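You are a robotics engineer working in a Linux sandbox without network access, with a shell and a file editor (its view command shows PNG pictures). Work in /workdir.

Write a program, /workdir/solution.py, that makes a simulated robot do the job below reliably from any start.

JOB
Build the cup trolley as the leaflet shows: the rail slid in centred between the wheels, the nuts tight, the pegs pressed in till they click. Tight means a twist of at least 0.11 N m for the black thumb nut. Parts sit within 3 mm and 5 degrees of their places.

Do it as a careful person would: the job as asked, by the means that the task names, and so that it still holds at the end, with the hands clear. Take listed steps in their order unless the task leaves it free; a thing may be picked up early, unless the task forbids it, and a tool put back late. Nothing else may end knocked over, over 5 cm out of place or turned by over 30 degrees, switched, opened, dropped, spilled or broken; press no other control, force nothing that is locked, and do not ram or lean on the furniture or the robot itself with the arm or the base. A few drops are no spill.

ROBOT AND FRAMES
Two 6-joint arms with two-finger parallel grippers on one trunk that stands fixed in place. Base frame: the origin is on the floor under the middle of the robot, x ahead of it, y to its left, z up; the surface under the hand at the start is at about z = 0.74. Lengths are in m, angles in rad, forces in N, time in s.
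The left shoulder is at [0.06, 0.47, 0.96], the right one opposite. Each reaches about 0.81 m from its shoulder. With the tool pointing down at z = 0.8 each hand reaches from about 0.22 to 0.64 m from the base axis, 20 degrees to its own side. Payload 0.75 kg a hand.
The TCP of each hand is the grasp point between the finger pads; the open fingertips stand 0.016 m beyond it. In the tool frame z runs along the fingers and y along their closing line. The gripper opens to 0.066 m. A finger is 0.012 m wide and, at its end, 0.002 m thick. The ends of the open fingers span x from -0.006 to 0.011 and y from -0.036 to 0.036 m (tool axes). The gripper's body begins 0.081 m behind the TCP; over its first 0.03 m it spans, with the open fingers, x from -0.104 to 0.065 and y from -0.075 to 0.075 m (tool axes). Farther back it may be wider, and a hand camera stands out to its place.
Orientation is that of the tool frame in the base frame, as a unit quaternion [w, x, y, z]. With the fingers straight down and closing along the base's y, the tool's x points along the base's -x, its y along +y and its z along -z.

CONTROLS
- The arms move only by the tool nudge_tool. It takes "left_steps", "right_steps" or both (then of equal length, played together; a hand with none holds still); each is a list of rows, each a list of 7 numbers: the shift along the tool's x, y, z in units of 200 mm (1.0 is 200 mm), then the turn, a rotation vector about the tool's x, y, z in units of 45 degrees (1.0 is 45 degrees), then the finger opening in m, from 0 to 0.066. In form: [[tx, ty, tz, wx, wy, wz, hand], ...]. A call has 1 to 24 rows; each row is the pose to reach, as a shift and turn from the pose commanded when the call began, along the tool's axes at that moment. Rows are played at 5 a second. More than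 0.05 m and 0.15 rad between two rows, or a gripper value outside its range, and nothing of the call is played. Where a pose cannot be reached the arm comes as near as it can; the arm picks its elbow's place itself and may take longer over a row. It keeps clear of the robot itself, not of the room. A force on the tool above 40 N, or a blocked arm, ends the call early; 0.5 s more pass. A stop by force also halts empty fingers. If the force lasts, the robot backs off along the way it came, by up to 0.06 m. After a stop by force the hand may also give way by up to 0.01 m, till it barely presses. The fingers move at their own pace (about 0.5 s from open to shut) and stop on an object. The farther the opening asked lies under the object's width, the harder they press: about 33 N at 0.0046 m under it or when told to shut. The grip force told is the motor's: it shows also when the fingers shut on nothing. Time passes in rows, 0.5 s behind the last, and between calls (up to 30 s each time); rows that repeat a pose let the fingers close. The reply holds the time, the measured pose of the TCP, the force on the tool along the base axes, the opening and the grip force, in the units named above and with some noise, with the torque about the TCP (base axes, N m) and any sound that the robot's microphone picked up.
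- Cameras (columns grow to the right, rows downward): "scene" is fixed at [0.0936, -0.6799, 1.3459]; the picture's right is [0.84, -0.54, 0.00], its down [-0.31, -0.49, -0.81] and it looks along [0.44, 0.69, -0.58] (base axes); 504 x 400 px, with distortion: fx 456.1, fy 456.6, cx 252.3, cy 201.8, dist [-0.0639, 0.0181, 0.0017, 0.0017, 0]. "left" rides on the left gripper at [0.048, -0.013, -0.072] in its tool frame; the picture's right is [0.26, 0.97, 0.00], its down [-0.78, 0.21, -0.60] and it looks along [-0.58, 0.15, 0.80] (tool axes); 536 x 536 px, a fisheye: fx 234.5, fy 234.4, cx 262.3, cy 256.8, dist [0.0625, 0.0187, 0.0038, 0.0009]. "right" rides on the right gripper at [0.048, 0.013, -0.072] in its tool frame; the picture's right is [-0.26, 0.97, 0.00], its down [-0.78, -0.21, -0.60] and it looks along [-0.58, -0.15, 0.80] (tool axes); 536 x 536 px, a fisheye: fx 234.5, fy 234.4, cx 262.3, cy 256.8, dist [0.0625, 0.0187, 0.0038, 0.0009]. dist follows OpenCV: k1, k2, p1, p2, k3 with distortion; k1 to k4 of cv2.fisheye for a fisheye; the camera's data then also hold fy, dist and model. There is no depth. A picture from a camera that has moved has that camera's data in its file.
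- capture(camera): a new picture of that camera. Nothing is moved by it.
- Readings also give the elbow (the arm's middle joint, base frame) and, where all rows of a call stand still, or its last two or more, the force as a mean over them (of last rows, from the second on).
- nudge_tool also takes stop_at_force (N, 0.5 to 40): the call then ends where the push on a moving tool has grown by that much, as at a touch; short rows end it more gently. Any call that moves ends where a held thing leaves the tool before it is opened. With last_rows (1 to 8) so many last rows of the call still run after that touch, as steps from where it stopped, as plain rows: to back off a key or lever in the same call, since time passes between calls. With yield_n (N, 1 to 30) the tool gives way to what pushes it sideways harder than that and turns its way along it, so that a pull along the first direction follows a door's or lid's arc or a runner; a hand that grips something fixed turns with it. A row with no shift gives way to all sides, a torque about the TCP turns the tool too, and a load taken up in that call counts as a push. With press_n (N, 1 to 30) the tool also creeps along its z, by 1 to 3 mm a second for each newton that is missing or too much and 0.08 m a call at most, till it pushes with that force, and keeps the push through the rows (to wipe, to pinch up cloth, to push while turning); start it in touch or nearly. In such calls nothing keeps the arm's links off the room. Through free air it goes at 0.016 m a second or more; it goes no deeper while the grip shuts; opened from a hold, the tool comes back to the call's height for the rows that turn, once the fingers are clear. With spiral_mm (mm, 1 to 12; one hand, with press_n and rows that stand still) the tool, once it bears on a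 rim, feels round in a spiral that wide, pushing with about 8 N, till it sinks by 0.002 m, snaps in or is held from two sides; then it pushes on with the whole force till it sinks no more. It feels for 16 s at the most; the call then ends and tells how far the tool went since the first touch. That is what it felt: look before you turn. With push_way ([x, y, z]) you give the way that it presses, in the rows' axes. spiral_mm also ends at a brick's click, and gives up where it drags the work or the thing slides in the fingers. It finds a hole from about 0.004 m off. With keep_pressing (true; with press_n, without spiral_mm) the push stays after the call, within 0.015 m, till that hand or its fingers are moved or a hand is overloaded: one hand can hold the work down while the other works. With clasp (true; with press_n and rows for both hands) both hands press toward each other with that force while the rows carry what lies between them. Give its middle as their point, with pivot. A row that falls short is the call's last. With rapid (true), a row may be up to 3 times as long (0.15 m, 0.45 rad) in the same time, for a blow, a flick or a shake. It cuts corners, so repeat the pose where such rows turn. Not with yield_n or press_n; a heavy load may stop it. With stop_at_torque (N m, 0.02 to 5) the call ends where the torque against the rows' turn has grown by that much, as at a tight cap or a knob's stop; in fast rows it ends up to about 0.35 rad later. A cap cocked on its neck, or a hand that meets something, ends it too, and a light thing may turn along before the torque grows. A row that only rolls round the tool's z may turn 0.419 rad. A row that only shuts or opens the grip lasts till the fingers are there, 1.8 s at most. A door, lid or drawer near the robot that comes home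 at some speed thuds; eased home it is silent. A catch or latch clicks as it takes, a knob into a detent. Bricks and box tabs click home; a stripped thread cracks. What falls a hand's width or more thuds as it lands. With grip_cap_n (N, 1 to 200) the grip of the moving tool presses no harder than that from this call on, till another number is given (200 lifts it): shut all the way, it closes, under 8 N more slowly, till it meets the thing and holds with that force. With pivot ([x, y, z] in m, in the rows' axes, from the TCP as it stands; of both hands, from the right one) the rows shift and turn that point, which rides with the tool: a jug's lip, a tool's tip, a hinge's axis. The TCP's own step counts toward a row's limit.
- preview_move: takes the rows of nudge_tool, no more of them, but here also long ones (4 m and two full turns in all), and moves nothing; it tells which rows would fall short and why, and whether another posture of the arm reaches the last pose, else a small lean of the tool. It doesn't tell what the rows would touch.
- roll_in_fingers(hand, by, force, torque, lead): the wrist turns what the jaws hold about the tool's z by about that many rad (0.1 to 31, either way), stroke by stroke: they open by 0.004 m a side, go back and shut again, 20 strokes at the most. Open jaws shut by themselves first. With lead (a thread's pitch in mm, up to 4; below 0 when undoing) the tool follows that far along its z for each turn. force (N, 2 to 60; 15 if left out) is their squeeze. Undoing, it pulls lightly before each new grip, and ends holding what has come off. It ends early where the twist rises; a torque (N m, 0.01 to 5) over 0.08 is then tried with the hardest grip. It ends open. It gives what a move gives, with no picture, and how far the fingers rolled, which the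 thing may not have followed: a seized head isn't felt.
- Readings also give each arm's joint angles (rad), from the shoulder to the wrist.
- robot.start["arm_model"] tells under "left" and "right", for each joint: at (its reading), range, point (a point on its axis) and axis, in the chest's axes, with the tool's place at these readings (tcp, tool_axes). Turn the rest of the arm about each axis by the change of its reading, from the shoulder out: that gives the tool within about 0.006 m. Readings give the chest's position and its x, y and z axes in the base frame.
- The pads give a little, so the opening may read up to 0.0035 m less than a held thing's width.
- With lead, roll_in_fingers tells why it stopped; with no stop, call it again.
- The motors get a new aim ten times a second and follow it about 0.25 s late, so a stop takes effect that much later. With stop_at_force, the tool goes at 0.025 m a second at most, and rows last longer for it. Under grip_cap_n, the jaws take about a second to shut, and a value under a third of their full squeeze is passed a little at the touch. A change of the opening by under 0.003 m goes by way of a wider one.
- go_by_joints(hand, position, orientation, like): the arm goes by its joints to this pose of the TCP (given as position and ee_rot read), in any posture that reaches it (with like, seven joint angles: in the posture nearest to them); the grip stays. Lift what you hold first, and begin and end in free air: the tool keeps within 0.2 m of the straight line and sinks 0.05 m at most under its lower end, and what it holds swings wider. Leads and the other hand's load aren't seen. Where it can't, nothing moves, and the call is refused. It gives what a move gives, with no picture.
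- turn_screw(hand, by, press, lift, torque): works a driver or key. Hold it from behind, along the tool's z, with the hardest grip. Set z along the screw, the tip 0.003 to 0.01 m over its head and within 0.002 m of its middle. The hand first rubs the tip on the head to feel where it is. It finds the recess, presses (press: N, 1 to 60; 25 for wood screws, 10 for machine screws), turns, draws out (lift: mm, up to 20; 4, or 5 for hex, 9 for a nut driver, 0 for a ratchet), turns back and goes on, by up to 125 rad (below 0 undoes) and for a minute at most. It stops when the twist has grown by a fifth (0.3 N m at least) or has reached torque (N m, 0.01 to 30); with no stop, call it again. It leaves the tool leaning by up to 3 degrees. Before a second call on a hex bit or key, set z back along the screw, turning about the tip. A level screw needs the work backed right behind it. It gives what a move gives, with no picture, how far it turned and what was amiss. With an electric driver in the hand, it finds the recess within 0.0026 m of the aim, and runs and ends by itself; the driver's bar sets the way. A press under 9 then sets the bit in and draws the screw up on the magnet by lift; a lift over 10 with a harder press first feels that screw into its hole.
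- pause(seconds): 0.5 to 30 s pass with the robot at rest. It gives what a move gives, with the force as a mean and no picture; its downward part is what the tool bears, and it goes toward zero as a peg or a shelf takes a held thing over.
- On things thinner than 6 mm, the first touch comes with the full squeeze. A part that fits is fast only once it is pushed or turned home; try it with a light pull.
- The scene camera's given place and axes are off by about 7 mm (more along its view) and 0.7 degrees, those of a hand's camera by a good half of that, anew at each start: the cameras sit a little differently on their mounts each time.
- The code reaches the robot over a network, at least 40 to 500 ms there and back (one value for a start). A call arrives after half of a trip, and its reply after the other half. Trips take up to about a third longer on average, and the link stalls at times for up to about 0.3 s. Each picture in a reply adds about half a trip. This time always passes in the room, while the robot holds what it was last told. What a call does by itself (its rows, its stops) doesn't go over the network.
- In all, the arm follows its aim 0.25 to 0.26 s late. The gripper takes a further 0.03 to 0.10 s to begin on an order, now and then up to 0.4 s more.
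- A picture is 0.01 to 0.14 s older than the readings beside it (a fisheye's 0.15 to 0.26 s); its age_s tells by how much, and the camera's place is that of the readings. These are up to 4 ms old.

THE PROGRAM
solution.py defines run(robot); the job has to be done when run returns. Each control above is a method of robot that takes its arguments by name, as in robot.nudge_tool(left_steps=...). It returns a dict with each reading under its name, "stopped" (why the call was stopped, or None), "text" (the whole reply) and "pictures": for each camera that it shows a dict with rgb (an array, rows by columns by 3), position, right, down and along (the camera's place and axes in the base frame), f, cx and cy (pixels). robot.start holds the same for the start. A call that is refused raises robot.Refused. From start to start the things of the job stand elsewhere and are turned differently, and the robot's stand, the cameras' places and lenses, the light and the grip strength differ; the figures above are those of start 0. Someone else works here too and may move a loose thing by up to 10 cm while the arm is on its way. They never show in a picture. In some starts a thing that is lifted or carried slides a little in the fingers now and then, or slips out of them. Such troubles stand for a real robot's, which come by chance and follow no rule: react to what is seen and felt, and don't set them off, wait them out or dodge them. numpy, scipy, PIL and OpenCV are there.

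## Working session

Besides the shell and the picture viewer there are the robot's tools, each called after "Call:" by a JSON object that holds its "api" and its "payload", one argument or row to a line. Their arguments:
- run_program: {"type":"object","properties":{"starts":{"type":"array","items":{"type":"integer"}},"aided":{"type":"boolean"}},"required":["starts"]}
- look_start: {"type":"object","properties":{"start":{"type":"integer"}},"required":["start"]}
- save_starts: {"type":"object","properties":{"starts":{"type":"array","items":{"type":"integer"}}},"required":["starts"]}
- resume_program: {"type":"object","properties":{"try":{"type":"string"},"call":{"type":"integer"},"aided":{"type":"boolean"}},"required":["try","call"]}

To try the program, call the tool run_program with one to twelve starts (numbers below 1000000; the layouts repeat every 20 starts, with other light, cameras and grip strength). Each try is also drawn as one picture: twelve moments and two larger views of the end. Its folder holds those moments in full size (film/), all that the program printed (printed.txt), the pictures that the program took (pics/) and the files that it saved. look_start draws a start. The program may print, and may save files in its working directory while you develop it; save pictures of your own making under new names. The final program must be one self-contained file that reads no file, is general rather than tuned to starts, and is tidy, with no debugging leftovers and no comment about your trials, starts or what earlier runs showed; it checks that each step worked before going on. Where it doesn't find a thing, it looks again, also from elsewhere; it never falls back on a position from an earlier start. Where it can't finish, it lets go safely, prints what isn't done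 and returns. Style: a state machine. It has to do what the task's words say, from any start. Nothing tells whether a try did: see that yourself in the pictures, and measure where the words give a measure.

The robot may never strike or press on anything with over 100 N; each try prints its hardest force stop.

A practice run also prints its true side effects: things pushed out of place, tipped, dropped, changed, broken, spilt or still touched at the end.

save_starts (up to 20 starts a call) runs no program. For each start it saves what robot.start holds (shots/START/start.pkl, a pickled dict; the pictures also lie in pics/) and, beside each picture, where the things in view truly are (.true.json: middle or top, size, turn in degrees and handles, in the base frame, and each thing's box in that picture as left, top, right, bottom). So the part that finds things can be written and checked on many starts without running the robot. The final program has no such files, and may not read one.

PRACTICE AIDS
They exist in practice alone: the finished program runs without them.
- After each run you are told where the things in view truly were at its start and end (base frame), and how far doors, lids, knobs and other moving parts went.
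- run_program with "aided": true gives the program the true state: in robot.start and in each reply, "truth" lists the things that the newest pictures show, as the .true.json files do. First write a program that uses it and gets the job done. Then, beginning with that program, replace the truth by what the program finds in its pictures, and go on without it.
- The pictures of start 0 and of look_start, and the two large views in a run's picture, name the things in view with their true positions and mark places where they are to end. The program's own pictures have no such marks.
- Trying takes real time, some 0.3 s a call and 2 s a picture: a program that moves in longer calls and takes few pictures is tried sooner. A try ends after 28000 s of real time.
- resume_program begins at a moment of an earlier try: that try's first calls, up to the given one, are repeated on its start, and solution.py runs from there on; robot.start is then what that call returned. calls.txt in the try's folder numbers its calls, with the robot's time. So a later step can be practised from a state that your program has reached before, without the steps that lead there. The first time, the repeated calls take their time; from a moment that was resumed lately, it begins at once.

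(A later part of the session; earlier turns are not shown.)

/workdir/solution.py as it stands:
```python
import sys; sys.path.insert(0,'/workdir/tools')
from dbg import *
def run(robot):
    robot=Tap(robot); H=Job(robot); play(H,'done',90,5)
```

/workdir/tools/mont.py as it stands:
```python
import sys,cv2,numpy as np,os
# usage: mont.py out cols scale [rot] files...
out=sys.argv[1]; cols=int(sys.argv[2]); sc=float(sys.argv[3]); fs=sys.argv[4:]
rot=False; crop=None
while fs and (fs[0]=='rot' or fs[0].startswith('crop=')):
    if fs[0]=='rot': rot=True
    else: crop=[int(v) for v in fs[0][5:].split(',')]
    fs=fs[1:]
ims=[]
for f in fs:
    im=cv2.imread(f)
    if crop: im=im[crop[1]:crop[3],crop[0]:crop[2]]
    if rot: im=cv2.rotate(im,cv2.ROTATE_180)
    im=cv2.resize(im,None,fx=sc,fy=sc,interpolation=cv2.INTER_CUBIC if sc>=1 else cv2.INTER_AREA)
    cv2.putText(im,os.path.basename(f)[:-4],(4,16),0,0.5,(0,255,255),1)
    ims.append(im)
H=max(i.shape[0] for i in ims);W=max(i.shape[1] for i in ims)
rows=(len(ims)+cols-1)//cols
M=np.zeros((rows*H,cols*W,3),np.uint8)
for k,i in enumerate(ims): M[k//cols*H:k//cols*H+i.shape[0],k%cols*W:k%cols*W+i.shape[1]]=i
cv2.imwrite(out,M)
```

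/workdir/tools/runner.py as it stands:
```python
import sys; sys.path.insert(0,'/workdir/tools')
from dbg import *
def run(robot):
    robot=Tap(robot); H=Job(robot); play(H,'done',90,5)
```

```bash
cd /workdir; sort -k1,1n mem.log | head -3; tail -3 mem.log; awk '{print $0}' mem.log | sort -k3,3n | head -3; free -m; cp tools/runner.py solution.py
```

```text
13:28:13 274 0.00 1
13:28:33 276 0.00 1
13:28:53 353 0.00 1
20:01:35 489 1.54 3
20:01:55 454 1.38 2
20:02:15 436 1.35 2
13:28:13 274 0.00 1
13:28:33 276 0.00 1
13:28:53 353 0.00 1
               total        used        free      shared  buff/cache   available
Mem:            3984         379        3188          13         669        3605
Swap:              0           0           0
```

```bash
cd /workdir; sort -k2,2n mem.log | tail -3
```

```text
15:30:21 3938 1.76 13
15:30:41 3949 1.47 13
15:31:01 3970 1.27 13
```

Call:
{"api": "run_program", "payload": {
  "starts": [123,124,126,128,129,133,134,135,137,138,139],
  "aided": true
}}

```text
start 123: the program ran to its end; ended at 1509 s after 778 calls; force stops 0; side effects: none; picture: runs/034_start123/film.png
truly, at the start (base frame, m): black axle plate middle [0.494, 0.004, 0.768], turned -86.0 degrees; aluminium spacer middle [0.453, -0.11, 0.744], turned 146.0 degrees; white rail wheel middle [0.46, -0.163, 0.748], turned -81.0 degrees; aluminium spacer middle [0.379, -0.32, 0.744], turned -46.0 degrees; white rail wheel middle [0.479, -0.235, 0.748], turned -84.0 degrees; aluminium spacer middle [0.343, -0.227, 0.744], turned 129.0 degrees; white rail wheel middle [0.449, -0.324, 0.748], turned -118.0 degrees; aluminium spacer middle [0.362, 0.028, 0.744], turned -19.0 degrees; white rail wheel middle [0.544, -0.227, 0.748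], turned -125.0 degrees; slotted aluminium rail middle [0.389, -0.15, 0.75], turned -93.0 degrees; blue trolley deck middle [0.517, 0.272, 0.752], turned 164.0 degrees; cork cup pad middle [0.268, -0.142, 0.748], turned 49.0 degrees; black thumb nut middle [0.404, 0.236, 0.747], turned -77.0 degrees; black thumb nut middle [0.291, 0.096, 0.747], turned -125.0 degrees; black thumb nut middle [0.299, 0.149, 0.747], turned -129.0 degrees; black thumb nut middle [0.434, 0.118, 0.747], turned -33.0 degrees
truly, at the end (base frame, m): black axle plate middle [0.292, 0.051, 0.768], turned -70.0 degrees; white rail wheel middle [0.336, 0.008, 0.769], turned -151.0 degrees; aluminium spacer middle [0.287, -0.01, 0.756], turned 3.0 degrees; white rail wheel middle [0.287, -0.01, 0.769], turned -25.0 degrees; white rail wheel middle [0.248, 0.095, 0.769], turned -61.0 degrees; slotted aluminium rail middle [0.292, 0.051, 0.768], turned -70.0 degrees; blue trolley deck middle [0.292, 0.052, 0.79], turned 110.0 degrees; cork cup pad middle [0.292, 0.051, 0.799], turned 49.0 degrees; black thumb nut middle [0.336, 0.008, 0.797], turned 8.0 degrees; black thumb nut middle [0.297, 0.113, 0.797], turned -21.0 degrees; black thumb nut middle [0.249, 0.095, 0.797], turned -24.0 degrees; black thumb nut middle [0.287, -0.01, 0.797], turned 39.0 degrees; yellow cup peg middle [0.323, 0.025, 0.81], turned -118.0 degrees; yellow cup peg middle [0.299, 0.092, 0.81], turned -100.0 degrees; yellow cup peg middle [0.253, 0.037, 0.81], turned -161.0 degrees; new red seal middle [0.362, 0.385, 0.747], turned -90.0 degrees
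done ['deck', 'deck', 'deck'] cpu 193 wall 2699

start 124: the program ran to its end; ended at 1484 s after 684 calls; force stops 0; side effects: none; picture: runs/034_start124/film.png
truly, at the start (base frame, m): black axle plate middle [0.531, -0.06, 0.768], turned -173.0 degrees; aluminium spacer middle [0.469, -0.407, 0.744], turned -45.0 degrees; white rail wheel middle [0.488, -0.21, 0.748], turned -118.0 degrees; aluminium spacer middle [0.431, -0.209, 0.744], turned 119.0 degrees; white rail wheel middle [0.566, -0.162, 0.748], turned -89.0 degrees; aluminium spacer middle [0.634, -0.404, 0.744], turned 176.0 degrees; white rail wheel middle [0.556, -0.322, 0.748], turned -66.0 degrees; aluminium spacer middle [0.622, -0.242, 0.744], turned 137.0 degrees; white rail wheel middle [0.623, -0.172, 0.748], turned -112.0 degrees; slotted aluminium rail middle [0.332, -0.289, 0.75], turned -119.0 degrees; blue trolley deck middle [0.557, 0.162, 0.752], turned 83.0 degrees; cork cup pad middle [0.303, -0.025, 0.748], turned -113.0 degrees; black thumb nut middle [0.402, 0.178, 0.747], turned -71.0 degrees; black thumb nut middle [0.391, 0.076, 0.747], turned -73.0 degrees; black thumb nut middle [0.44, 0.105, 0.747], turned -101.0 degrees; black thumb nut middle [0.474, 0.04, 0.747], turned -168.0 degrees
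truly, at the end (base frame, m): black axle plate middle [0.336, -0.071, 0.768], turned -96.0 degrees; white rail wheel middle [0.305, -0.124, 0.769], turned -66.0 degrees; aluminium spacer middle [0.356, -0.129, 0.756], turned -53.0 degrees; aluminium spacer middle [0.305, -0.124, 0.756], turned 169.0 degrees; white rail wheel middle [0.357, -0.129, 0.769], turned -177.0 degrees; slotted aluminium rail middle [0.336, -0.073, 0.768], turned -96.0 degrees; blue trolley deck middle [0.336, -0.071, 0.79], turned 84.0 degrees; cork cup pad middle [0.336, -0.071, 0.799], turned -118.0 degrees; black thumb nut middle [0.316, -0.012, 0.797], turned 12.0 degrees; black thumb nut middle [0.368, -0.017, 0.797], turned 39.0 degrees; black thumb nut middle [0.356, -0.129, 0.797], turned 57.0 degrees; black thumb nut middle [0.305, -0.124, 0.797], turned -57.0 degrees; yellow cup peg middle [0.353, -0.109, 0.811], turned -142.0 degrees; yellow cup peg middle [0.36, -0.038, 0.81], turned -90.0 degrees; yellow cup peg middle [0.295, -0.067, 0.81], turned 179.0 degrees; cracked chamber middle [0.352, 0.505, 0.764], turned -90.0 degrees
done ['wheels', 'wheels'] cpu 113 wall 2609

start 126: the program ran to its end; ended at 1436 s after 733 calls; force stops 0; side effects: none; picture: runs/034_start126/film.png
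truly, at the start (base frame, m): black axle plate middle [0.516, -0.093, 0.768], turned -102.0 degrees; aluminium spacer middle [0.399, -0.165, 0.744], turned -112.0 degrees; white rail wheel middle [0.517, -0.214, 0.748], turned -79.0 degrees; aluminium spacer middle [0.401, -0.122, 0.744], turned -112.0 degrees; white rail wheel middle [0.511, -0.272, 0.748], turned -82.0 degrees; aluminium spacer middle [0.355, -0.158, 0.744], turned 94.0 degrees; white rail wheel middle [0.493, -0.364, 0.748], turned -60.0 degrees; aluminium spacer middle [0.312, -0.108, 0.744], turned 59.0 degrees; white rail wheel middle [0.62, -0.216, 0.748], turned -79.0 degrees; slotted aluminium rail middle [0.376, -0.324, 0.75], turned -98.0 degrees; blue trolley deck middle [0.563, 0.164, 0.752], turned -80.0 degrees; cork cup pad middle [0.403, -0.05, 0.748], turned 27.0 degrees; black thumb nut middle [0.419, 0.175, 0.747], turned -82.0 degrees; black thumb nut middle [0.396, 0.12, 0.747], turned 137.0 degrees; black thumb nut middle [0.414, 0.074, 0.747], turned -76.0 degrees; black thumb nut middle [0.459, 0.093, 0.747], turned 114.0 degrees
truly, at the end (base frame, m): black axle plate middle [0.377, -0.054, 0.768], turned -58.0 degrees; aluminium spacer middle [0.384, -0.115, 0.756], turned -108.0 degrees; aluminium spacer middle [0.326, -0.02, 0.756], turned -114.0 degrees; white rail wheel middle [0.384, -0.115, 0.769], turned -67.0 degrees; white rail wheel middle [0.325, -0.02, 0.769], turned -31.0 degrees; slotted aluminium rail middle [0.377, -0.055, 0.768], turned -58.0 degrees; blue trolley deck middle [0.377, -0.054, 0.79], turned -58.0 degrees; cork cup pad middle [0.377, -0.053, 0.799], turned 22.0 degrees; black thumb nut middle [0.325, -0.02, 0.797], turned -20.0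 degrees; black thumb nut middle [0.369, 0.007, 0.797], turned -163.0 degrees; black thumb nut middle [0.384, -0.115, 0.797], turned -6.0 degrees; black thumb nut middle [0.428, -0.088, 0.797], turned -167.0 degrees; yellow cup peg middle [0.378, -0.095, 0.81], turned -70.0 degrees; yellow cup peg middle [0.412, -0.033, 0.81], turned -122.0 degrees; yellow cup peg middle [0.341, -0.035, 0.81], turned -147.0 degrees; chrome chamber top middle [0.357, 0.415, 0.747], turned -90.0 degrees
done ['pegs'] cpu 120 wall 2726

start 128: the program ran to its end; ended at 1227 s after 665 calls; force stops 1, the hardest at 40 N; side effects: none; picture: runs/034_start128/film.png
truly, at the start (base frame, m): black axle plate middle [0.478, -0.096, 0.768], turned -90.0 degrees; aluminium spacer middle [0.557, -0.099, 0.744], turned -82.0 degrees; white rail wheel middle [0.568, -0.178, 0.748], turned -113.0 degrees; aluminium spacer middle [0.443, 0.012, 0.744], turned 57.0 degrees; white rail wheel middle [0.468, -0.319, 0.748], turned -87.0 degrees; aluminium spacer middle [0.293, -0.165, 0.744], turned 108.0 degrees; white rail wheel middle [0.529, -0.361, 0.748], turned -100.0 degrees; aluminium spacer middle [0.574, -0.281, 0.744], turned 84.0 degrees; white rail wheel middle [0.671, -0.167, 0.748], turned -88.0 degrees; slotted aluminium rail middle [0.335, -0.298, 0.75], turned -122.0 degrees; blue trolley deck middle [0.563, 0.125, 0.752], turned 5.0 degrees; cork cup pad middle [0.33, -0.095, 0.748], turned 40.0 degrees; black thumb nut middle [0.335, 0.219, 0.747], turned -120.0 degrees; black thumb nut middle [0.394, 0.155, 0.747], turned -105.0 degrees; black thumb nut middle [0.552, -0.011, 0.747], turned -92.0 degrees; black thumb nut middle [0.348, -0.024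, 0.747], turned -110.0 degrees
truly, at the end (base frame, m): black axle plate middle [0.325, -0.088, 0.768], turned -65.0 degrees; white rail wheel middle [0.324, -0.149, 0.769], turned -92.0 degrees; white rail wheel middle [0.278, -0.047, 0.769], turned -39.0 degrees; slotted aluminium rail middle [0.324, -0.087, 0.768], turned -65.0 degrees; blue trolley deck middle [0.325, -0.088, 0.79], turned -65.0 degrees; cork cup pad middle [0.324, -0.088, 0.799], turned 40.0 degrees; black thumb nut middle [0.325, -0.026, 0.797], turned -52.0 degrees; black thumb nut middle [0.324, -0.149, 0.797], turned -11.0 degrees; black thumb nut middle [0.371, -0.128, 0.797], turned 4.0 degrees; black thumb nut middle [0.278, -0.047, 0.797], turned -13.0 degrees; yellow cup peg middle [0.291, -0.064, 0.81], turned -49.0 degrees; yellow cup peg middle [0.321, -0.129, 0.81], turned -69.0 degrees; yellow cup peg middle [0.362, -0.071, 0.81], turned -125.0 degrees; new red seal middle [0.412, 0.335, 0.747], turned -90.0 degrees; new clear chamber middle [0.502, 0.33, 0.764], turned -90.0 degrees; cork spigot nut middle [0.582, 0.335, 0.76], turned -90.0 degrees
done [] cpu 94 wall 2393

start 129: the program ran to its end; ended at 510 s after 211 calls; force stops 0; side effects: none; picture: runs/034_start129/film.png
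truly, at the start (base frame, m): black axle plate middle [0.443, -0.059, 0.768], turned 171.0 degrees; aluminium spacer middle [0.416, -0.321, 0.744], turned 73.0 degrees; white rail wheel middle [0.383, -0.221, 0.748], turned -68.0 degrees; aluminium spacer middle [0.275, -0.112, 0.744], turned 45.0 degrees; white rail wheel middle [0.452, -0.148, 0.748], turned -87.0 degrees; aluminium spacer middle [0.408, -0.367, 0.744], turned -99.0 degrees; white rail wheel middle [0.454, -0.213, 0.748], turned -62.0 degrees; aluminium spacer middle [0.564, -0.294, 0.744], turned -67.0 degrees; white rail wheel middle [0.585, -0.199, 0.748], turned -94.0 degrees; slotted aluminium rail middle [0.288, -0.26, 0.75], turned -88.0 degrees; blue trolley deck middle [0.523, 0.141, 0.752], turned -90.0 degrees; cork cup pad middle [0.258, -0.017, 0.748], turned -119.0 degrees; black thumb nut middle [0.395, 0.297, 0.747], turned -99.0 degrees; black thumb nut middle [0.284, 0.081, 0.747], turned -73.0 degrees; black thumb nut middle [0.328, 0.038, 0.747], turned -77.0 degrees; black thumb nut middle [0.328, 0.109, 0.747], turned -141.0 degrees
truly, at the end (base frame, m): black axle plate middle [0.326, 0.052, 0.768], turned 130.0 degrees; aluminium spacer middle [0.416, -0.321, 0.744], turned 73.0 degrees; white rail wheel middle [0.383, -0.221, 0.748], turned -68.0 degrees; aluminium spacer middle [0.282, -0.098, 0.744], turned 172.0 degrees; white rail wheel middle [0.452, -0.148, 0.748], turned -87.0 degrees; aluminium spacer middle [0.408, -0.367, 0.744], turned -99.0 degrees; white rail wheel middle [0.454, -0.213, 0.748], turned -62.0 degrees; white rail wheel middle [0.585, -0.199, 0.748], turned -94.0 degrees; slotted aluminium rail middle [0.288, -0.26, 0.75], turned -88.0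 degrees; blue trolley deck middle [0.523, 0.141, 0.752], turned -90.0 degrees; cork cup pad middle [0.258, -0.017, 0.748], turned -119.0 degrees; black thumb nut middle [0.395, 0.297, 0.747], turned -99.0 degrees; black thumb nut middle [0.412, 0.221, 0.747], turned -58.0 degrees; black thumb nut middle [0.41, 0.162, 0.747], turned -59.0 degrees; black thumb nut middle [0.253, 0.222, 0.747], turned -141.0 degrees; yellow cup peg middle [0.338, 0.257, 0.774], turned -96.0 degrees
recover ['spacers', 'spacers', 'spacers', 'spacers', 'spacers', 'spacers'] cpu 87 wall 810

start 133: the program ran to its end; ended at 1439 s after 687 calls; force stops 0; side effects: none; picture: runs/034_start133/film.png
truly, at the start (base frame, m): black axle plate middle [0.483, -0.122, 0.768], turned -91.0 degrees; aluminium spacer middle [0.409, -0.238, 0.744], turned 144.0 degrees; white rail wheel middle [0.596, -0.184, 0.748], turned -113.0 degrees; aluminium spacer middle [0.283, -0.19, 0.744], turned -143.0 degrees; white rail wheel middle [0.53, -0.262, 0.748], turned -105.0 degrees; aluminium spacer middle [0.345, -0.449, 0.744], turned 90.0 degrees; white rail wheel middle [0.484, -0.404, 0.748], turned -60.0 degrees; aluminium spacer middle [0.415, -0.313, 0.744], turned -137.0 degrees; white rail wheel middle [0.507, -0.32, 0.748], turned -81.0 degrees; slotted aluminium rail middle [0.355, -0.298, 0.75], turned -88.0 degrees; blue trolley deck middle [0.567, 0.159, 0.752], turned 14.0 degrees; cork cup pad middle [0.336, 0.244, 0.748], turned -69.0 degrees; black thumb nut middle [0.358, 0.114, 0.747], turned -81.0 degrees; black thumb nut middle [0.546, -0.007, 0.747], turned -83.0 degrees; black thumb nut middle [0.441, 0.057, 0.747], turned -80.0 degrees;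 black thumb nut middle [0.378, -0.122, 0.747], turned -65.0 degrees
truly, at the end (base frame, m): black axle plate middle [0.403, 0.097, 0.768], turned -70.0 degrees; aluminium spacer middle [0.36, 0.141, 0.756], turned 93.0 degrees; white rail wheel middle [0.36, 0.141, 0.769], turned -66.0 degrees; slotted aluminium rail middle [0.403, 0.097, 0.768], turned -70.0 degrees; blue trolley deck middle [0.403, 0.096, 0.79], turned -70.0 degrees; cork cup pad middle [0.403, 0.096, 0.799], turned -108.0 degrees; black thumb nut middle [0.36, 0.141, 0.797], turned 20.0 degrees; black thumb nut middle [0.447, 0.053, 0.797], turned 61.0 degrees; black thumb nut middle [0.408, 0.158, 0.797], turned 26.0 degrees; black thumb nut middle [0.398, 0.036, 0.797], turned 76.0 degrees; yellow cup peg middle [0.396, 0.056, 0.81], turned -19.0 degrees; yellow cup peg middle [0.441, 0.11, 0.81], turned 20.0 degrees; yellow cup peg middle [0.372, 0.122, 0.81], turned -23.0 degrees; new red seal middle [0.412, 0.285, 0.747], turned -90.0 degrees; new clear chamber middle [0.502, 0.28, 0.764], turned -90.0 degrees; red scrap tray middle [0.517, 0.585, 0.752], turned -90.0 degrees
done [] cpu 105 wall 2643

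start 134: the program ran to its end; ended at 1330 s after 712 calls; force stops 0; side effects: none; picture: runs/034_start134/film.png
truly, at the start (base frame, m): black axle plate middle [0.477, -0.096, 0.768], turned -98.0 degrees; aluminium spacer middle [0.491, 0.031, 0.744], turned 118.0 degrees; white rail wheel middle [0.666, -0.081, 0.748], turned -69.0 degrees; aluminium spacer middle [0.599, -0.31, 0.744], turned 157.0 degrees; white rail wheel middle [0.504, -0.245, 0.748], turned -56.0 degrees; aluminium spacer middle [0.599, 0.051, 0.744], turned 39.0 degrees; white rail wheel middle [0.693, -0.287, 0.748], turned -89.0 degrees; aluminium spacer middle [0.616, -0.072, 0.744], turned -167.0 degrees; white rail wheel middle [0.615, -0.161, 0.748], turned -69.0 degrees; slotted aluminium rail middle [0.359, -0.229, 0.75], turned -98.0 degrees; blue trolley deck middle [0.617, 0.197, 0.752], turned -124.0 degrees; cork cup pad middle [0.418, 0.08, 0.748], turned -106.0 degrees; black thumb nut middle [0.424, 0.165, 0.747], turned 173.0 degrees; black thumb nut middle [0.455, 0.236, 0.747], turned -62.0 degrees; black thumb nut middle [0.556, 0.031, 0.747], turned 90.0 degrees; black thumb nut middle [0.366, -0.016, 0.747], turned 67.0 degrees
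truly, at the end (base frame, m): black axle plate middle [0.396, -0.01, 0.768], turned -80.0 degrees; white rail wheel middle [0.361, 0.041, 0.769], turned -17.0 degrees; white rail wheel middle [0.412, 0.05, 0.769], turned -72.0 degrees; slotted aluminium rail middle [0.396, -0.01, 0.768], turned -81.0 degrees; blue trolley deck middle [0.396, -0.01, 0.79], turned -80.0 degrees; cork cup pad middle [0.396, -0.01, 0.799], turned -110.0 degrees; black thumb nut middle [0.412, 0.05, 0.797], turned -103.0 degrees; black thumb nut middle [0.361, 0.041, 0.797], turned 26.0 degrees; black thumb nut middle [0.431, -0.061, 0.797], turned -142.0 degrees; black thumb nut middle [0.38, -0.069, 0.797], turned 172.0 degrees; yellow cup peg middle [0.436, -0.003, 0.81], turned -28.0 degrees; yellow cup peg middle [0.382, -0.049, 0.81], turned -131.0 degrees; yellow cup peg middle [0.37, 0.022, 0.81], turned -97.0 degrees; new red seal middle [0.462, 0.385, 0.747], turned -90.0 degrees; small wooden peg block middle [0.38, 0.247, 0.747], turned -87.0 degrees; new clear chamber middle [0.552, 0.38, 0.764], turned -90.0 degrees
done ['clear'] cpu 118 wall 2469

start 135: the program ran to its end; ended at 1612 s after 738 calls; force stops 0; side effects: none; picture: runs/034_start135/film.png
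truly, at the start (base frame, m): black axle plate middle [0.589, -0.073, 0.768], turned 99.0 degrees; aluminium spacer middle [0.303, -0.005, 0.744], turned -170.0 degrees; white rail wheel middle [0.493, -0.125, 0.748], turned 49.0 degrees; aluminium spacer middle [0.555, -0.363, 0.744], turned -45.0 degrees; white rail wheel middle [0.454, -0.337, 0.748], turned -109.0 degrees; aluminium spacer middle [0.548, -0.434, 0.744], turned 34.0 degrees; white rail wheel middle [0.543, -0.3, 0.748], turned -102.0 degrees; aluminium spacer middle [0.31, -0.092, 0.744], turned -129.0 degrees; white rail wheel middle [0.581, -0.227, 0.748], turned -64.0 degrees; slotted aluminium rail middle [0.355, -0.245, 0.75], turned -118.0 degrees; blue trolley deck middle [0.574, 0.201, 0.752], turned -172.0 degrees; cork cup pad middle [0.371, -0.057, 0.748], turned -175.0 degrees; black thumb nut middle [0.523, 0.078, 0.747], turned -121.0 degrees; black thumb nut middle [0.386, 0.081, 0.747], turned -91.0 degrees; black thumb nut middle [0.444, 0.139, 0.747], turned -126.0 degrees; black thumb nut middle [0.5, 0.007, 0.747], turned -128.0 degrees
truly, at the end (base frame, m): black axle plate middle [0.36, 0.029, 0.768], turned 79.0 degrees; aluminium spacer middle [0.324, -0.02, 0.756], turned -174.0 degrees; white rail wheel middle [0.324, -0.021, 0.769], turned -92.0 degrees; slotted aluminium rail middle [0.36, 0.029, 0.768], turned -101.0 degrees; blue trolley deck middle [0.36, 0.03, 0.79], turned 78.0 degrees; cork cup pad middle [0.36, 0.03, 0.799], turned -175.0 degrees; black thumb nut middle [0.374, -0.031, 0.797], turned -55.0 degrees; black thumb nut middle [0.346, 0.089, 0.797], turned 10.0 degrees; black thumb nut middle [0.324, -0.021, 0.797], turned -37.0 degrees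; black thumb nut middle [0.396, 0.079, 0.797], turned 37.0 degrees; yellow cup peg middle [0.373, -0.009, 0.811], turned -156.0 degrees; yellow cup peg middle [0.387, 0.06, 0.81], turned -130.0 degrees; yellow cup peg middle [0.32, 0.038, 0.811], turned -17.0 degrees; cracked chamber middle [0.352, 0.505, 0.764], turned -90.0 degrees; perished brown seal middle [0.352, 0.595, 0.747], turned -90.0 degrees; new clear chamber middle [0.502, 0.33, 0.764], turned -90.0 degrees
done ['set_plate'] cpu 151 wall 2807

start 137: the program ran to its end; ended at 1222 s after 648 calls; force stops 0; side effects: none; picture: runs/034_start137/film.png
truly, at the start (base frame, m): black axle plate middle [0.438, -0.264, 0.768], turned -93.0 degrees; aluminium spacer middle [0.41, -0.38, 0.744], turned 55.0 degrees; white rail wheel middle [0.568, -0.143, 0.748], turned -124.0 degrees; aluminium spacer middle [0.422, -0.127, 0.744], turned -145.0 degrees; white rail wheel middle [0.482, -0.138, 0.748], turned -92.0 degrees; aluminium spacer middle [0.516, -0.303, 0.744], turned -151.0 degrees; white rail wheel middle [0.623, -0.345, 0.748], turned -104.0 degrees; aluminium spacer middle [0.502, -0.405, 0.744], turned 159.0 degrees; white rail wheel middle [0.53, -0.242, 0.748], turned -93.0 degrees; slotted aluminium rail middle [0.31, -0.312, 0.75], turned -83.0 degrees; blue trolley deck middle [0.563, 0.035, 0.752], turned -124.0 degrees; cork cup pad middle [0.355, -0.068, 0.748], turned 171.0 degrees; black thumb nut middle [0.439, 0.248, 0.747], turned -112.0 degrees; black thumb nut middle [0.445, 0.163, 0.747], turned -20.0 degrees; black thumb nut middle [0.425, 0.085, 0.747], turned -94.0 degrees; black thumb nut middle [0.422, -0.01, 0.747], turned -80.0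 degrees
truly, at the end (base frame, m): black axle plate middle [0.322, -0.089, 0.768], turned -76.0 degrees; white rail wheel middle [0.31, -0.15, 0.769], turned -84.0 degrees; white rail wheel middle [0.282, -0.041, 0.769], turned -67.0 degrees; white rail wheel middle [0.361, -0.137, 0.769], turned -157.0 degrees; white rail wheel middle [0.333, -0.028, 0.769], turned -67.0 degrees; slotted aluminium rail middle [0.321, -0.088, 0.768], turned -76.0 degrees; blue trolley deck middle [0.321, -0.09, 0.79], turned -76.0 degrees; cork cup pad middle [0.321, -0.089, 0.799], turned 175.0 degrees; black thumb nut middle [0.283, -0.041, 0.797], turned -61.0 degrees; black thumb nut middle [0.333, -0.028, 0.797], turned 63.0 degrees; black thumb nut middle [0.36, -0.137, 0.797], turned -6.0 degrees; black thumb nut middle [0.31, -0.15, 0.797], turned 3.0 degrees; yellow cup peg middle [0.292, -0.06, 0.81], turned -58.0 degrees; yellow cup peg middle [0.31, -0.129, 0.81], turned -69.0 degrees; yellow cup peg middle [0.361, -0.079, 0.811], turned -141.0 degrees; new clear chamber middle [0.502, 0.33, 0.764], turned -90.0 degrees
done [] cpu 97 wall 2298

start 138: the program ran to its end; ended at 1344 s after 704 calls; force stops 0; side effects: none; picture: runs/034_start138/film.png
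truly, at the start (base frame, m): black axle plate middle [0.325, -0.029, 0.768], turned -169.0 degrees; aluminium spacer middle [0.36, -0.371, 0.744], turned -88.0 degrees; white rail wheel middle [0.415, -0.155, 0.748], turned -106.0 degrees; aluminium spacer middle [0.522, -0.269, 0.744], turned 62.0 degrees; white rail wheel middle [0.463, -0.236, 0.748], turned -66.0 degrees; aluminium spacer middle [0.443, -0.295, 0.744], turned -126.0 degrees; white rail wheel middle [0.552, -0.325, 0.748], turned -94.0 degrees; aluminium spacer middle [0.456, -0.078, 0.744], turned -31.0 degrees; white rail wheel middle [0.479, -0.165, 0.748], turned -63.0 degrees; slotted aluminium rail middle [0.318, -0.21, 0.75], turned -116.0 degrees; blue trolley deck middle [0.518, 0.131, 0.752], turned -96.0 degrees; cork cup pad middle [0.54, -0.077, 0.748], turned 56.0 degrees; black thumb nut middle [0.321, 0.285, 0.747], turned -68.0 degrees; black thumb nut middle [0.395, 0.239, 0.747], turned -82.0 degrees; black thumb nut middle [0.317, 0.094, 0.747], turned -107.0 degrees; black thumb nut middle [0.479, 0.023, 0.747], turned -156.0 degrees
truly, at the end (base frame, m): black axle plate middle [0.288, 0.037, 0.768], turned 130.0 degrees; aluminium spacer middle [0.303, -0.023, 0.756], turned -59.0 degrees; white rail wheel middle [0.304, -0.023, 0.769], turned -59.0 degrees; aluminium spacer middle [0.232, 0.063, 0.756], turned -91.0 degrees; white rail wheel middle [0.344, 0.011, 0.769], turned -131.0 degrees; white rail wheel middle [0.232, 0.063, 0.769], turned -41.0 degrees; slotted aluminium rail middle [0.288, 0.037, 0.768], turned -50.0 degrees; blue trolley deck middle [0.288, 0.037, 0.79], turned -50.0 degrees; cork cup pad middle [0.288, 0.037, 0.799], turned 93.0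 degrees; black thumb nut middle [0.304, -0.023, 0.797], turned 6.0 degrees; black thumb nut middle [0.272, 0.096, 0.797], turned -20.0 degrees; black thumb nut middle [0.232, 0.063, 0.797], turned -25.0 degrees; black thumb nut middle [0.343, 0.01, 0.797], turned -76.0 degrees; yellow cup peg middle [0.32, 0.063, 0.81], turned 38.0 degrees; yellow cup peg middle [0.25, 0.051, 0.81], turned -63.0 degrees; yellow cup peg middle [0.295, -0.004, 0.81], turned -73.0 degrees
done ['wheels'] cpu 103 wall 2554

start 139: the program ran to its end; ended at 1374 s after 742 calls; force stops 0; side effects: none; picture: runs/034_start139/film.png
truly, at the start (base frame, m): black axle plate middle [0.514, -0.02, 0.768], turned -131.0 degrees; aluminium spacer middle [0.383, -0.004, 0.744], turned 16.0 degrees; white rail wheel middle [0.45, -0.165, 0.748], turned -74.0 degrees; aluminium spacer middle [0.237, 0.028, 0.744], turned 14.0 degrees; white rail wheel middle [0.407, -0.228, 0.748], turned 104.0 degrees; aluminium spacer middle [0.348, -0.097, 0.744], turned -56.0 degrees; white rail wheel middle [0.544, -0.265, 0.748], turned -61.0 degrees; aluminium spacer middle [0.578, -0.161, 0.744], turned 91.0 degrees; white rail wheel middle [0.52, -0.177, 0.748], turned -83.0 degrees; slotted aluminium rail middle [0.303, -0.223, 0.75], turned 89.0 degrees; blue trolley deck middle [0.504, 0.198, 0.752], turned 93.0 degrees; cork cup pad middle [0.269, -0.057, 0.748], turned 149.0 degrees; black thumb nut middle [0.286, 0.124, 0.747], turned -72.0 degrees; black thumb nut middle [0.353, 0.106, 0.747], turned -52.0 degrees; black thumb nut middle [0.286, 0.08, 0.747], turned -123.0 degrees; black thumb nut middle [0.338, -0.033, 0.747], turned -68.0 degrees
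truly, at the end (base frame, m): black axle plate middle [0.345, 0.068, 0.768], turned -109.0 degrees; aluminium spacer middle [0.303, 0.023, 0.756], turned 14.0 degrees; white rail wheel middle [0.303, 0.023, 0.769], turned 114.0 degrees; white rail wheel middle [0.352, 0.007, 0.769], turned -134.0 degrees; aluminium spacer middle [0.352, 0.007, 0.756], turned 120.0 degrees; slotted aluminium rail middle [0.346, 0.07, 0.768], turned 71.0 degrees; blue trolley deck middle [0.346, 0.067, 0.79], turned 71.0 degrees; cork cup pad middle [0.346, 0.068, 0.799], turned -171.0 degrees; black thumb nut middle [0.303, 0.023, 0.797], turned -25.0 degrees; black thumb nut middle [0.339, 0.129, 0.797], turned 50.0 degrees; black thumb nut middle [0.352, 0.007, 0.797], turned -70.0 degrees; black thumb nut middle [0.388, 0.113, 0.797], turned 38.0 degrees; yellow cup peg middle [0.354, 0.027, 0.81], turned -168.0 degrees; yellow cup peg middle [0.377, 0.094, 0.81], turned -138.0 degrees; yellow cup peg middle [0.307, 0.081, 0.81], turned -18.0 degrees; new red seal middle [0.362, 0.385, 0.747], turned -90.0 degrees
done ['pad'] cpu 136 wall 2538
```

```bash
cd /workdir; sort -k2,2n mem.log | grep "^2[01]:" | tail -1; cut -c1-200 runs/034_start129/log.txt | grep -v "^  T" | tail -90
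```

```text
20:12:16 3388 0.65 23
 take spacer [ 566.5 -299.6] right cost 3.3 tilt 10 head 2
 L67 r spacer 0.85 [-0.7 -1.1  0. ]
   at [ 0.4  0.4 -0.3]
 L73 r plate 0.86 [-0.2  0.6  0.1] held 0.91 [ 0.7 -0.2  0.  -0.  -0.   0. ] w16.1
   sunk 9.8 [-0.5 -3.2]
   sunk 8.0 [-1.1 -1.9]
   down [-0.1  0.8  3.7]
 L80 r plate 0.86 [ 0.2  1.  -1. ]
   seat 0.93 [-0.4 -0.5  0.8]
== 80 spacers t 194
 take spacer [ 278.6 -114.2] left cost 4.7 tilt 18 head 1
 L83 l spacer 0.87 [-0.2  2.1  0. ]
   at [ 0.4  1.2 -0.5]
spacers: the fingers missed the spacer
== 85 recover t 210
== 87 search t 214
 L90 r plate 0.77 [ 0.   0.1 -0.2]
 L92 r plate 0.86 [ 0.1 -0.2  0.2]
 L94 r plate 0.82 [-0.3 -0.3  0.1]
   hunt spacer 0.77 [-90.7 148.7  -1.4] [  18.9    0.4 -122.3]
== 94 spacers t 228
 take spacer [ 274.2 -115.5] right cost 1.8 tilt 6 head -68
 L96 r spacer 0.53 [-0.3 -0.9 -0.1]
   at [-0.5 -0.   0.8]
 L104 r spacer 0.76 [ 1.1  1.2 -0. ]
 take spacer [281.1 -99.9] left cost 4.2 tilt 10 head 1
 L107 l spacer 0.86 [-0.1  0.2  0. ]
   at [ 0.  -0.4 -0.1]
spacers: the fingers missed the spacer
== 111 recover t 272
== 113 search t 275
 L116 r plate 0.75 [ 0.2  0.4 -0.3]
 L118 r plate 0.80 [ 0.  -0.2  0.3]
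 L120 r plate 0.82 [-0.2 -0.1  0. ]
   hunt spacer 0.59 [-82.  136.2  -0.7] [ 27.8  11.5 -60.9]
== 120 spacers t 290
 take spacer [ 278.2 -100.4] right cost 1.3 tilt 11 head -22
 L122 r spacer 0.60 [ 0.7 -0.4 -0.9]
   at [ 0.  -0.7  0. ]
 L130 r spacer 0.79 [ 3.   2.3 -0. ]
 take spacer [282.2 -98. ] left cost 4.1 tilt 10 head 5
 L133 l spacer 0.90 [-0.2  0.1  0. ]
   at [-0.8 -0.2 -1.1]
spacers: the fingers missed the spacer
== 135 recover t 329
== 137 search t 333
 L140 r plate 0.78 [ 0.   0.1 -0.1]
 L142 r plate 0.83 [-0.   0.   0.2]
 L144 r plate 0.81 [-0.  -0.2  0. ]
   hunt spacer 0.59 [-84.1 136.4   0.9] [ 28.   13.8 -42.8]
== 144 spacers t 348
 take spacer [ 279.4 -102. ] right cost 1.4 tilt 13 head -18
 L146 r spacer 0.67 [-0.5 -0.7  0. ]
   at [-0.2  0.1 -0.6]
 L154 r spacer 0.79 [ 2.1  4.9 -0. ]
 take spacer [282.  -94.8] left cost 3.9 tilt 10 head -6
 L157 l spacer 0.92 [-0.1  0.2  0. ]
   at [ 0.5  1.  -0.7]
spacers: the fingers missed the spacer
== 162 recover t 391
== 164 search t 395
 L167 r plate 0.74 [-0.1 -0.   0.1]
 L169 r plate 0.82 [ 0.1 -0.  -0.1]
 L171 r plate 0.85 [-0.1 -0.1  0. ]
   hunt spacer 0.60 [-82.2 133.9   0.7] [ 25.3  13.8 -24.2]
== 171 spacers t 410
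 take spacer [279.9 -98.8] right cost 1.2 tilt 11 head 0
 L173 r spacer 0.59 [-0.3 -0.7 -1.4]
   at [ 0.   0.6 -0.2]
 L181 r spacer 0.82 [ 2.7  5.2 -0. ]
 take spacer [283.  -94.4] left cost 3.9 tilt 10 head -3
 L184 l spacer 0.92 [-0.2  0.1  0. ]
   at [-0.5  0.6 -1.1]
spacers: the fingers missed the spacer
== 187 recover t 451
== 189 search t 455
 L192 r plate 0.73 [-0.2 -0.  -0.1]
 L194 r plate 0.80 [0.2 0.  0.1]
 L196 r plate 0.83 [-0.  -0.  -0.1]
   hunt spacer 0.60 [-81.6 135.8   0.7] [ 28.6  12.5 -20.7]
== 196 spacers t 470
 take spacer [278.  -99.3] right cost 1.4 tilt 13 head -11
 L198 r spacer 0.55 [ 0.5  0.4 -0.5]
   at [ 0.7 -0.1 -0.2]
 L206 r spacer 0.84 [1.9 1.6 0. ]
 take spacer [281.7 -98.2] left cost 4.1 tilt 10 head 1
 L209 l spacer 0.84 [-0.2  0.1  0. ]
   at [ 0.4 -0.2 -0.6]
spacers: the fingers missed the spacer
== 211 recover t 510
```

```bash
cd /workdir; for d in runs/034_*; do echo "$d snaps $(grep -c 'snap' $d/log.txt) $(tail -3 $d/log.txt | grep -a 'built\|not done')"; grep -n "^[a-z_]*: \|STOPPED\|lost track\|REFUSED\|heard" $d/log.txt | grep -v snap | cut -c1-170; done
```

```text
runs/034_start123 snaps 3 the trolley is built
165:STOPPED 252 stopped in row 20 (left hand): the held thing left the tool; the commanded pose is now the measured one
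166:deck: the deck slipped out of the fingers
181:   lost track [ -3.7   5.3   4.1  39.3   0.  -43.3]
188:STOPPED 286 stopped in row 9 (right hand): the held thing left the tool; the commanded pose is now the measured one
189:deck: the deck slipped out of the fingers
202:deck: the deck isn't where it was
runs/034_start124 snaps 3 the trolley is built
86:STOPPED 133 stopped in row 11 (right hand): the held thing left the tool; the commanded pose is now the measured one
87:wheels: the wheel slipped out of the fingers
100:wheels: the wheel isn't where it was
runs/034_start126 snaps 3 the trolley is built
336:pegs: the peg doesn't go in
runs/034_start128 snaps 3 the trolley is built
186:STOPPED 324 stopped in row 6 (left hand): the force on the tool passed its limit at 40 N (the readings are from after the stop); the commanded pose is now the measure
runs/034_start129 snaps 0 
53:spacers: the fingers missed the spacer
71:spacers: the fingers missed the spacer
89:spacers: the fingers missed the spacer
107:spacers: the fingers missed the spacer
125:spacers: the fingers missed the spacer
143:spacers: the fingers missed the spacer
runs/034_start133 snaps 3 the trolley is built
runs/034_start134 snaps 3 the trolley is built
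10:clear: the nut isn't where it was
runs/034_start135 snaps 3 the trolley is built
41:   lost track [  0.7  23.3 -43.4  -3.   21.6   1.1]
43:   lost track [  0.4 -17.4  41.2   4.1 -19.5   0.8]
53:set_plate: the plate isn't where it was put
runs/034_start137 snaps 3 the trolley is built
runs/034_start138 snaps 3 the trolley is built
73:wheels: the wheel isn't where it was
runs/034_start139 snaps 3 the trolley is built
278:pad: the pad isn't where it was
```

```bash
cd /workdir; export PYTHONPATH=$PYTHONPATH:/workdir/tools OMP_NUM_THREADS=1 OPENBLAS_NUM_THREADS=1; cat tools/cl.py; python3 tools/cl.py 034_start129 80 87; python3 tools/cl.py 034_start129 104 112;  head -36 runs/034_start129/log.txt | cut -c1-220; python3 tools/mont.py v/a.png 3 0.7 runs/034_start129/o_{83,107,96}.png
```

```text
import sys; sys.path.insert(0,'/workdir/tools')
from dbg import *
C=calls(sys.argv[1])
for n in range(int(sys.argv[2]),int(sys.argv[3])+1):
    name,kw,r=C[n]
    if name=='capture' or isinstance(r,str): print(n,name); continue
    h='left' if 'left_steps' in kw or kw.get('hand')=='left' else 'right'
    print(n,name[:5],h[0],len(kw.get(h+'_steps',[])),f"t{r['clock']:.1f}",np.array(r[h+'_position'])*1e3,'F',np.array(r[h+'_wrist_force']),'q',np.array(r[h+'_joint angles'])[[0,1,3,4,5,6]]/DEG,f"w{r[h+'_grip_width']*1e3:.1f} g{r[h+'_grasp_force']:.0f}",(r['stopped'] or '')[:70])
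80 capture
81 nudge r 21 t200.3 [ 275.8 -413.1  976.2] F [-0.1  0.4  0. ] q [ 12.9 -24.4 130.3   2.2  72.9   1.7] w30.8 g0 
82 nudge l 22 t205.5 [ 270.2 -104.2  803.8] F [-0.7  1.4 -2.1] q [70.6 52.3 57.4 -2.6 54.4  4.3] w31.3 g0 
83 capture
84 nudge l 8 t208.6 [ 273.8 -101.9  762.4] F [-2.1  7.7  0. ] q [70.  56.  58.4 -1.9 49.5  3.6] w31.3 g0 
85 nudge l 2 t209.9 [ 273.9 -102.1  762.9] F [-1.   4.  -0.8] q [69.9 56.  58.4 -1.8 49.6  3.6] w0.0 g26 
86 nudge l 2 t211.7 [ 274.1 -102.1  763.3] F [-1.1  2.7  0.3] q [70.  56.  58.3 -1.9 49.6  3.6] w31.2 g0 
87 nudge l 7 t213.9 [ 274.1 -101.   803.5] F [-0.3  2.1 -1.8] q [70.  51.9 58.1 -1.9 53.9  3.5] w31.2 g0 
104 capture
105 nudge r 16 t259.4 [ 276.9 -411.8  978.4] F [-1.7 -2.9 -3.3] q [ 13.1 -24.1 129.6   2.2  73.6   2. ] w30.7 g0 
106 nudge l 21 t264.4 [278.5 -91.6 801. ] F [  3.1 -10.6  -0.9] q [69.3 57.  47.5 -1.8 67.5  3.8] w31.2 g0 
107 capture
108 nudge l 8 t267.4 [276.4 -90.1 765. ] F [-3.2  8.4 -0.4] q [69.5 59.3 50.  -2.  62.4  3.8] w31.2 g0 
109 nudge l 4 t269.0 [276.8 -91.5 765.5] F [-2.8  6.9 -0.4] q [69.5 59.4 49.9 -1.9 62.1  3.8] w31.2 g0 
110 nudge l 4 t270.5 [277.4 -90.9 763.5] F [-1.5  5.3  0. ] q [69.4 59.7 49.5 -1.9 62.4  3.8] w31.2 g0 
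111 nudge l 2 t271.9 [277.1 -91.2 763.7] F [ 0.  -0.5 -1.3] q [69.4 59.7 49.5 -1.8 62.4  3.8] w0.0 g26 
112 nudge l 2 t273.2 [277.7 -91.1 764. ] F [-1.6  4.2 -0.9] q [69.4 59.7 49.5 -2.  62.4  3.8] w30.8 g0 
   peg 0.93
   peg 0.84
   peg 0.71
== 24 set_plate t 41
  T plate[443,-59,28]y171t0
== 24 clear t 41
  T plate[443,-59,28]y171t0
 take nut [331.4 107.1] left cost 0.0 tilt 0 head 2
 L26 l nut 0.98 [ 1.2 -0.4  0. ]
   at [ 0.3  0.2 -0.4]
 L34 l nut 0.93 [-0.2 -2.8 -0.2]
== 34 set_plate t 92
  T plate[443,-59,28]y171t0
== 34 clear t 92
  T plate[443,-59,28]y171t0
 take nut [331.8  35. ] left cost 0.0 tilt 0 head 2
 L36 l nut 0.99 [ 0.2 -0.1  0. ]
   at [ 0.3 -0.7  0.2]
 L44 l nut 0.94 [-2.3 -1.9 -0.1]
== 44 set_plate t 115
  T plate[443,-59,28]y171t0
== 44 clear t 115
  T plate[443,-59,28]y171t0
 take nut [289.1  78.8] left cost 0.0 tilt 0 head 7
 L46 l nut 0.99 [ 0.  -0.2 -0. ]
   at [ 0.3  0.1 -0. ]
 L55 l nut 0.91 [-2.6 -4.   0. ]
== 55 set_plate t 138
  T plate[443,-59,28]y171t0
 take plate [446.6 -62.5] left cost 3.7 tilt 18 head 45
 L57 l plate 0.92 [-0.3 -0.2 -0.2]
   at [-0.4 -0.3 -0.7]
 L60 l plate 0.88 [ 0.  -1.4  1.1]
 L64 l plate 0.92 [ 0.  -2.7 -0. ]
== 64 set_plate t 157
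  T plate[326,51,28]y131t0
```

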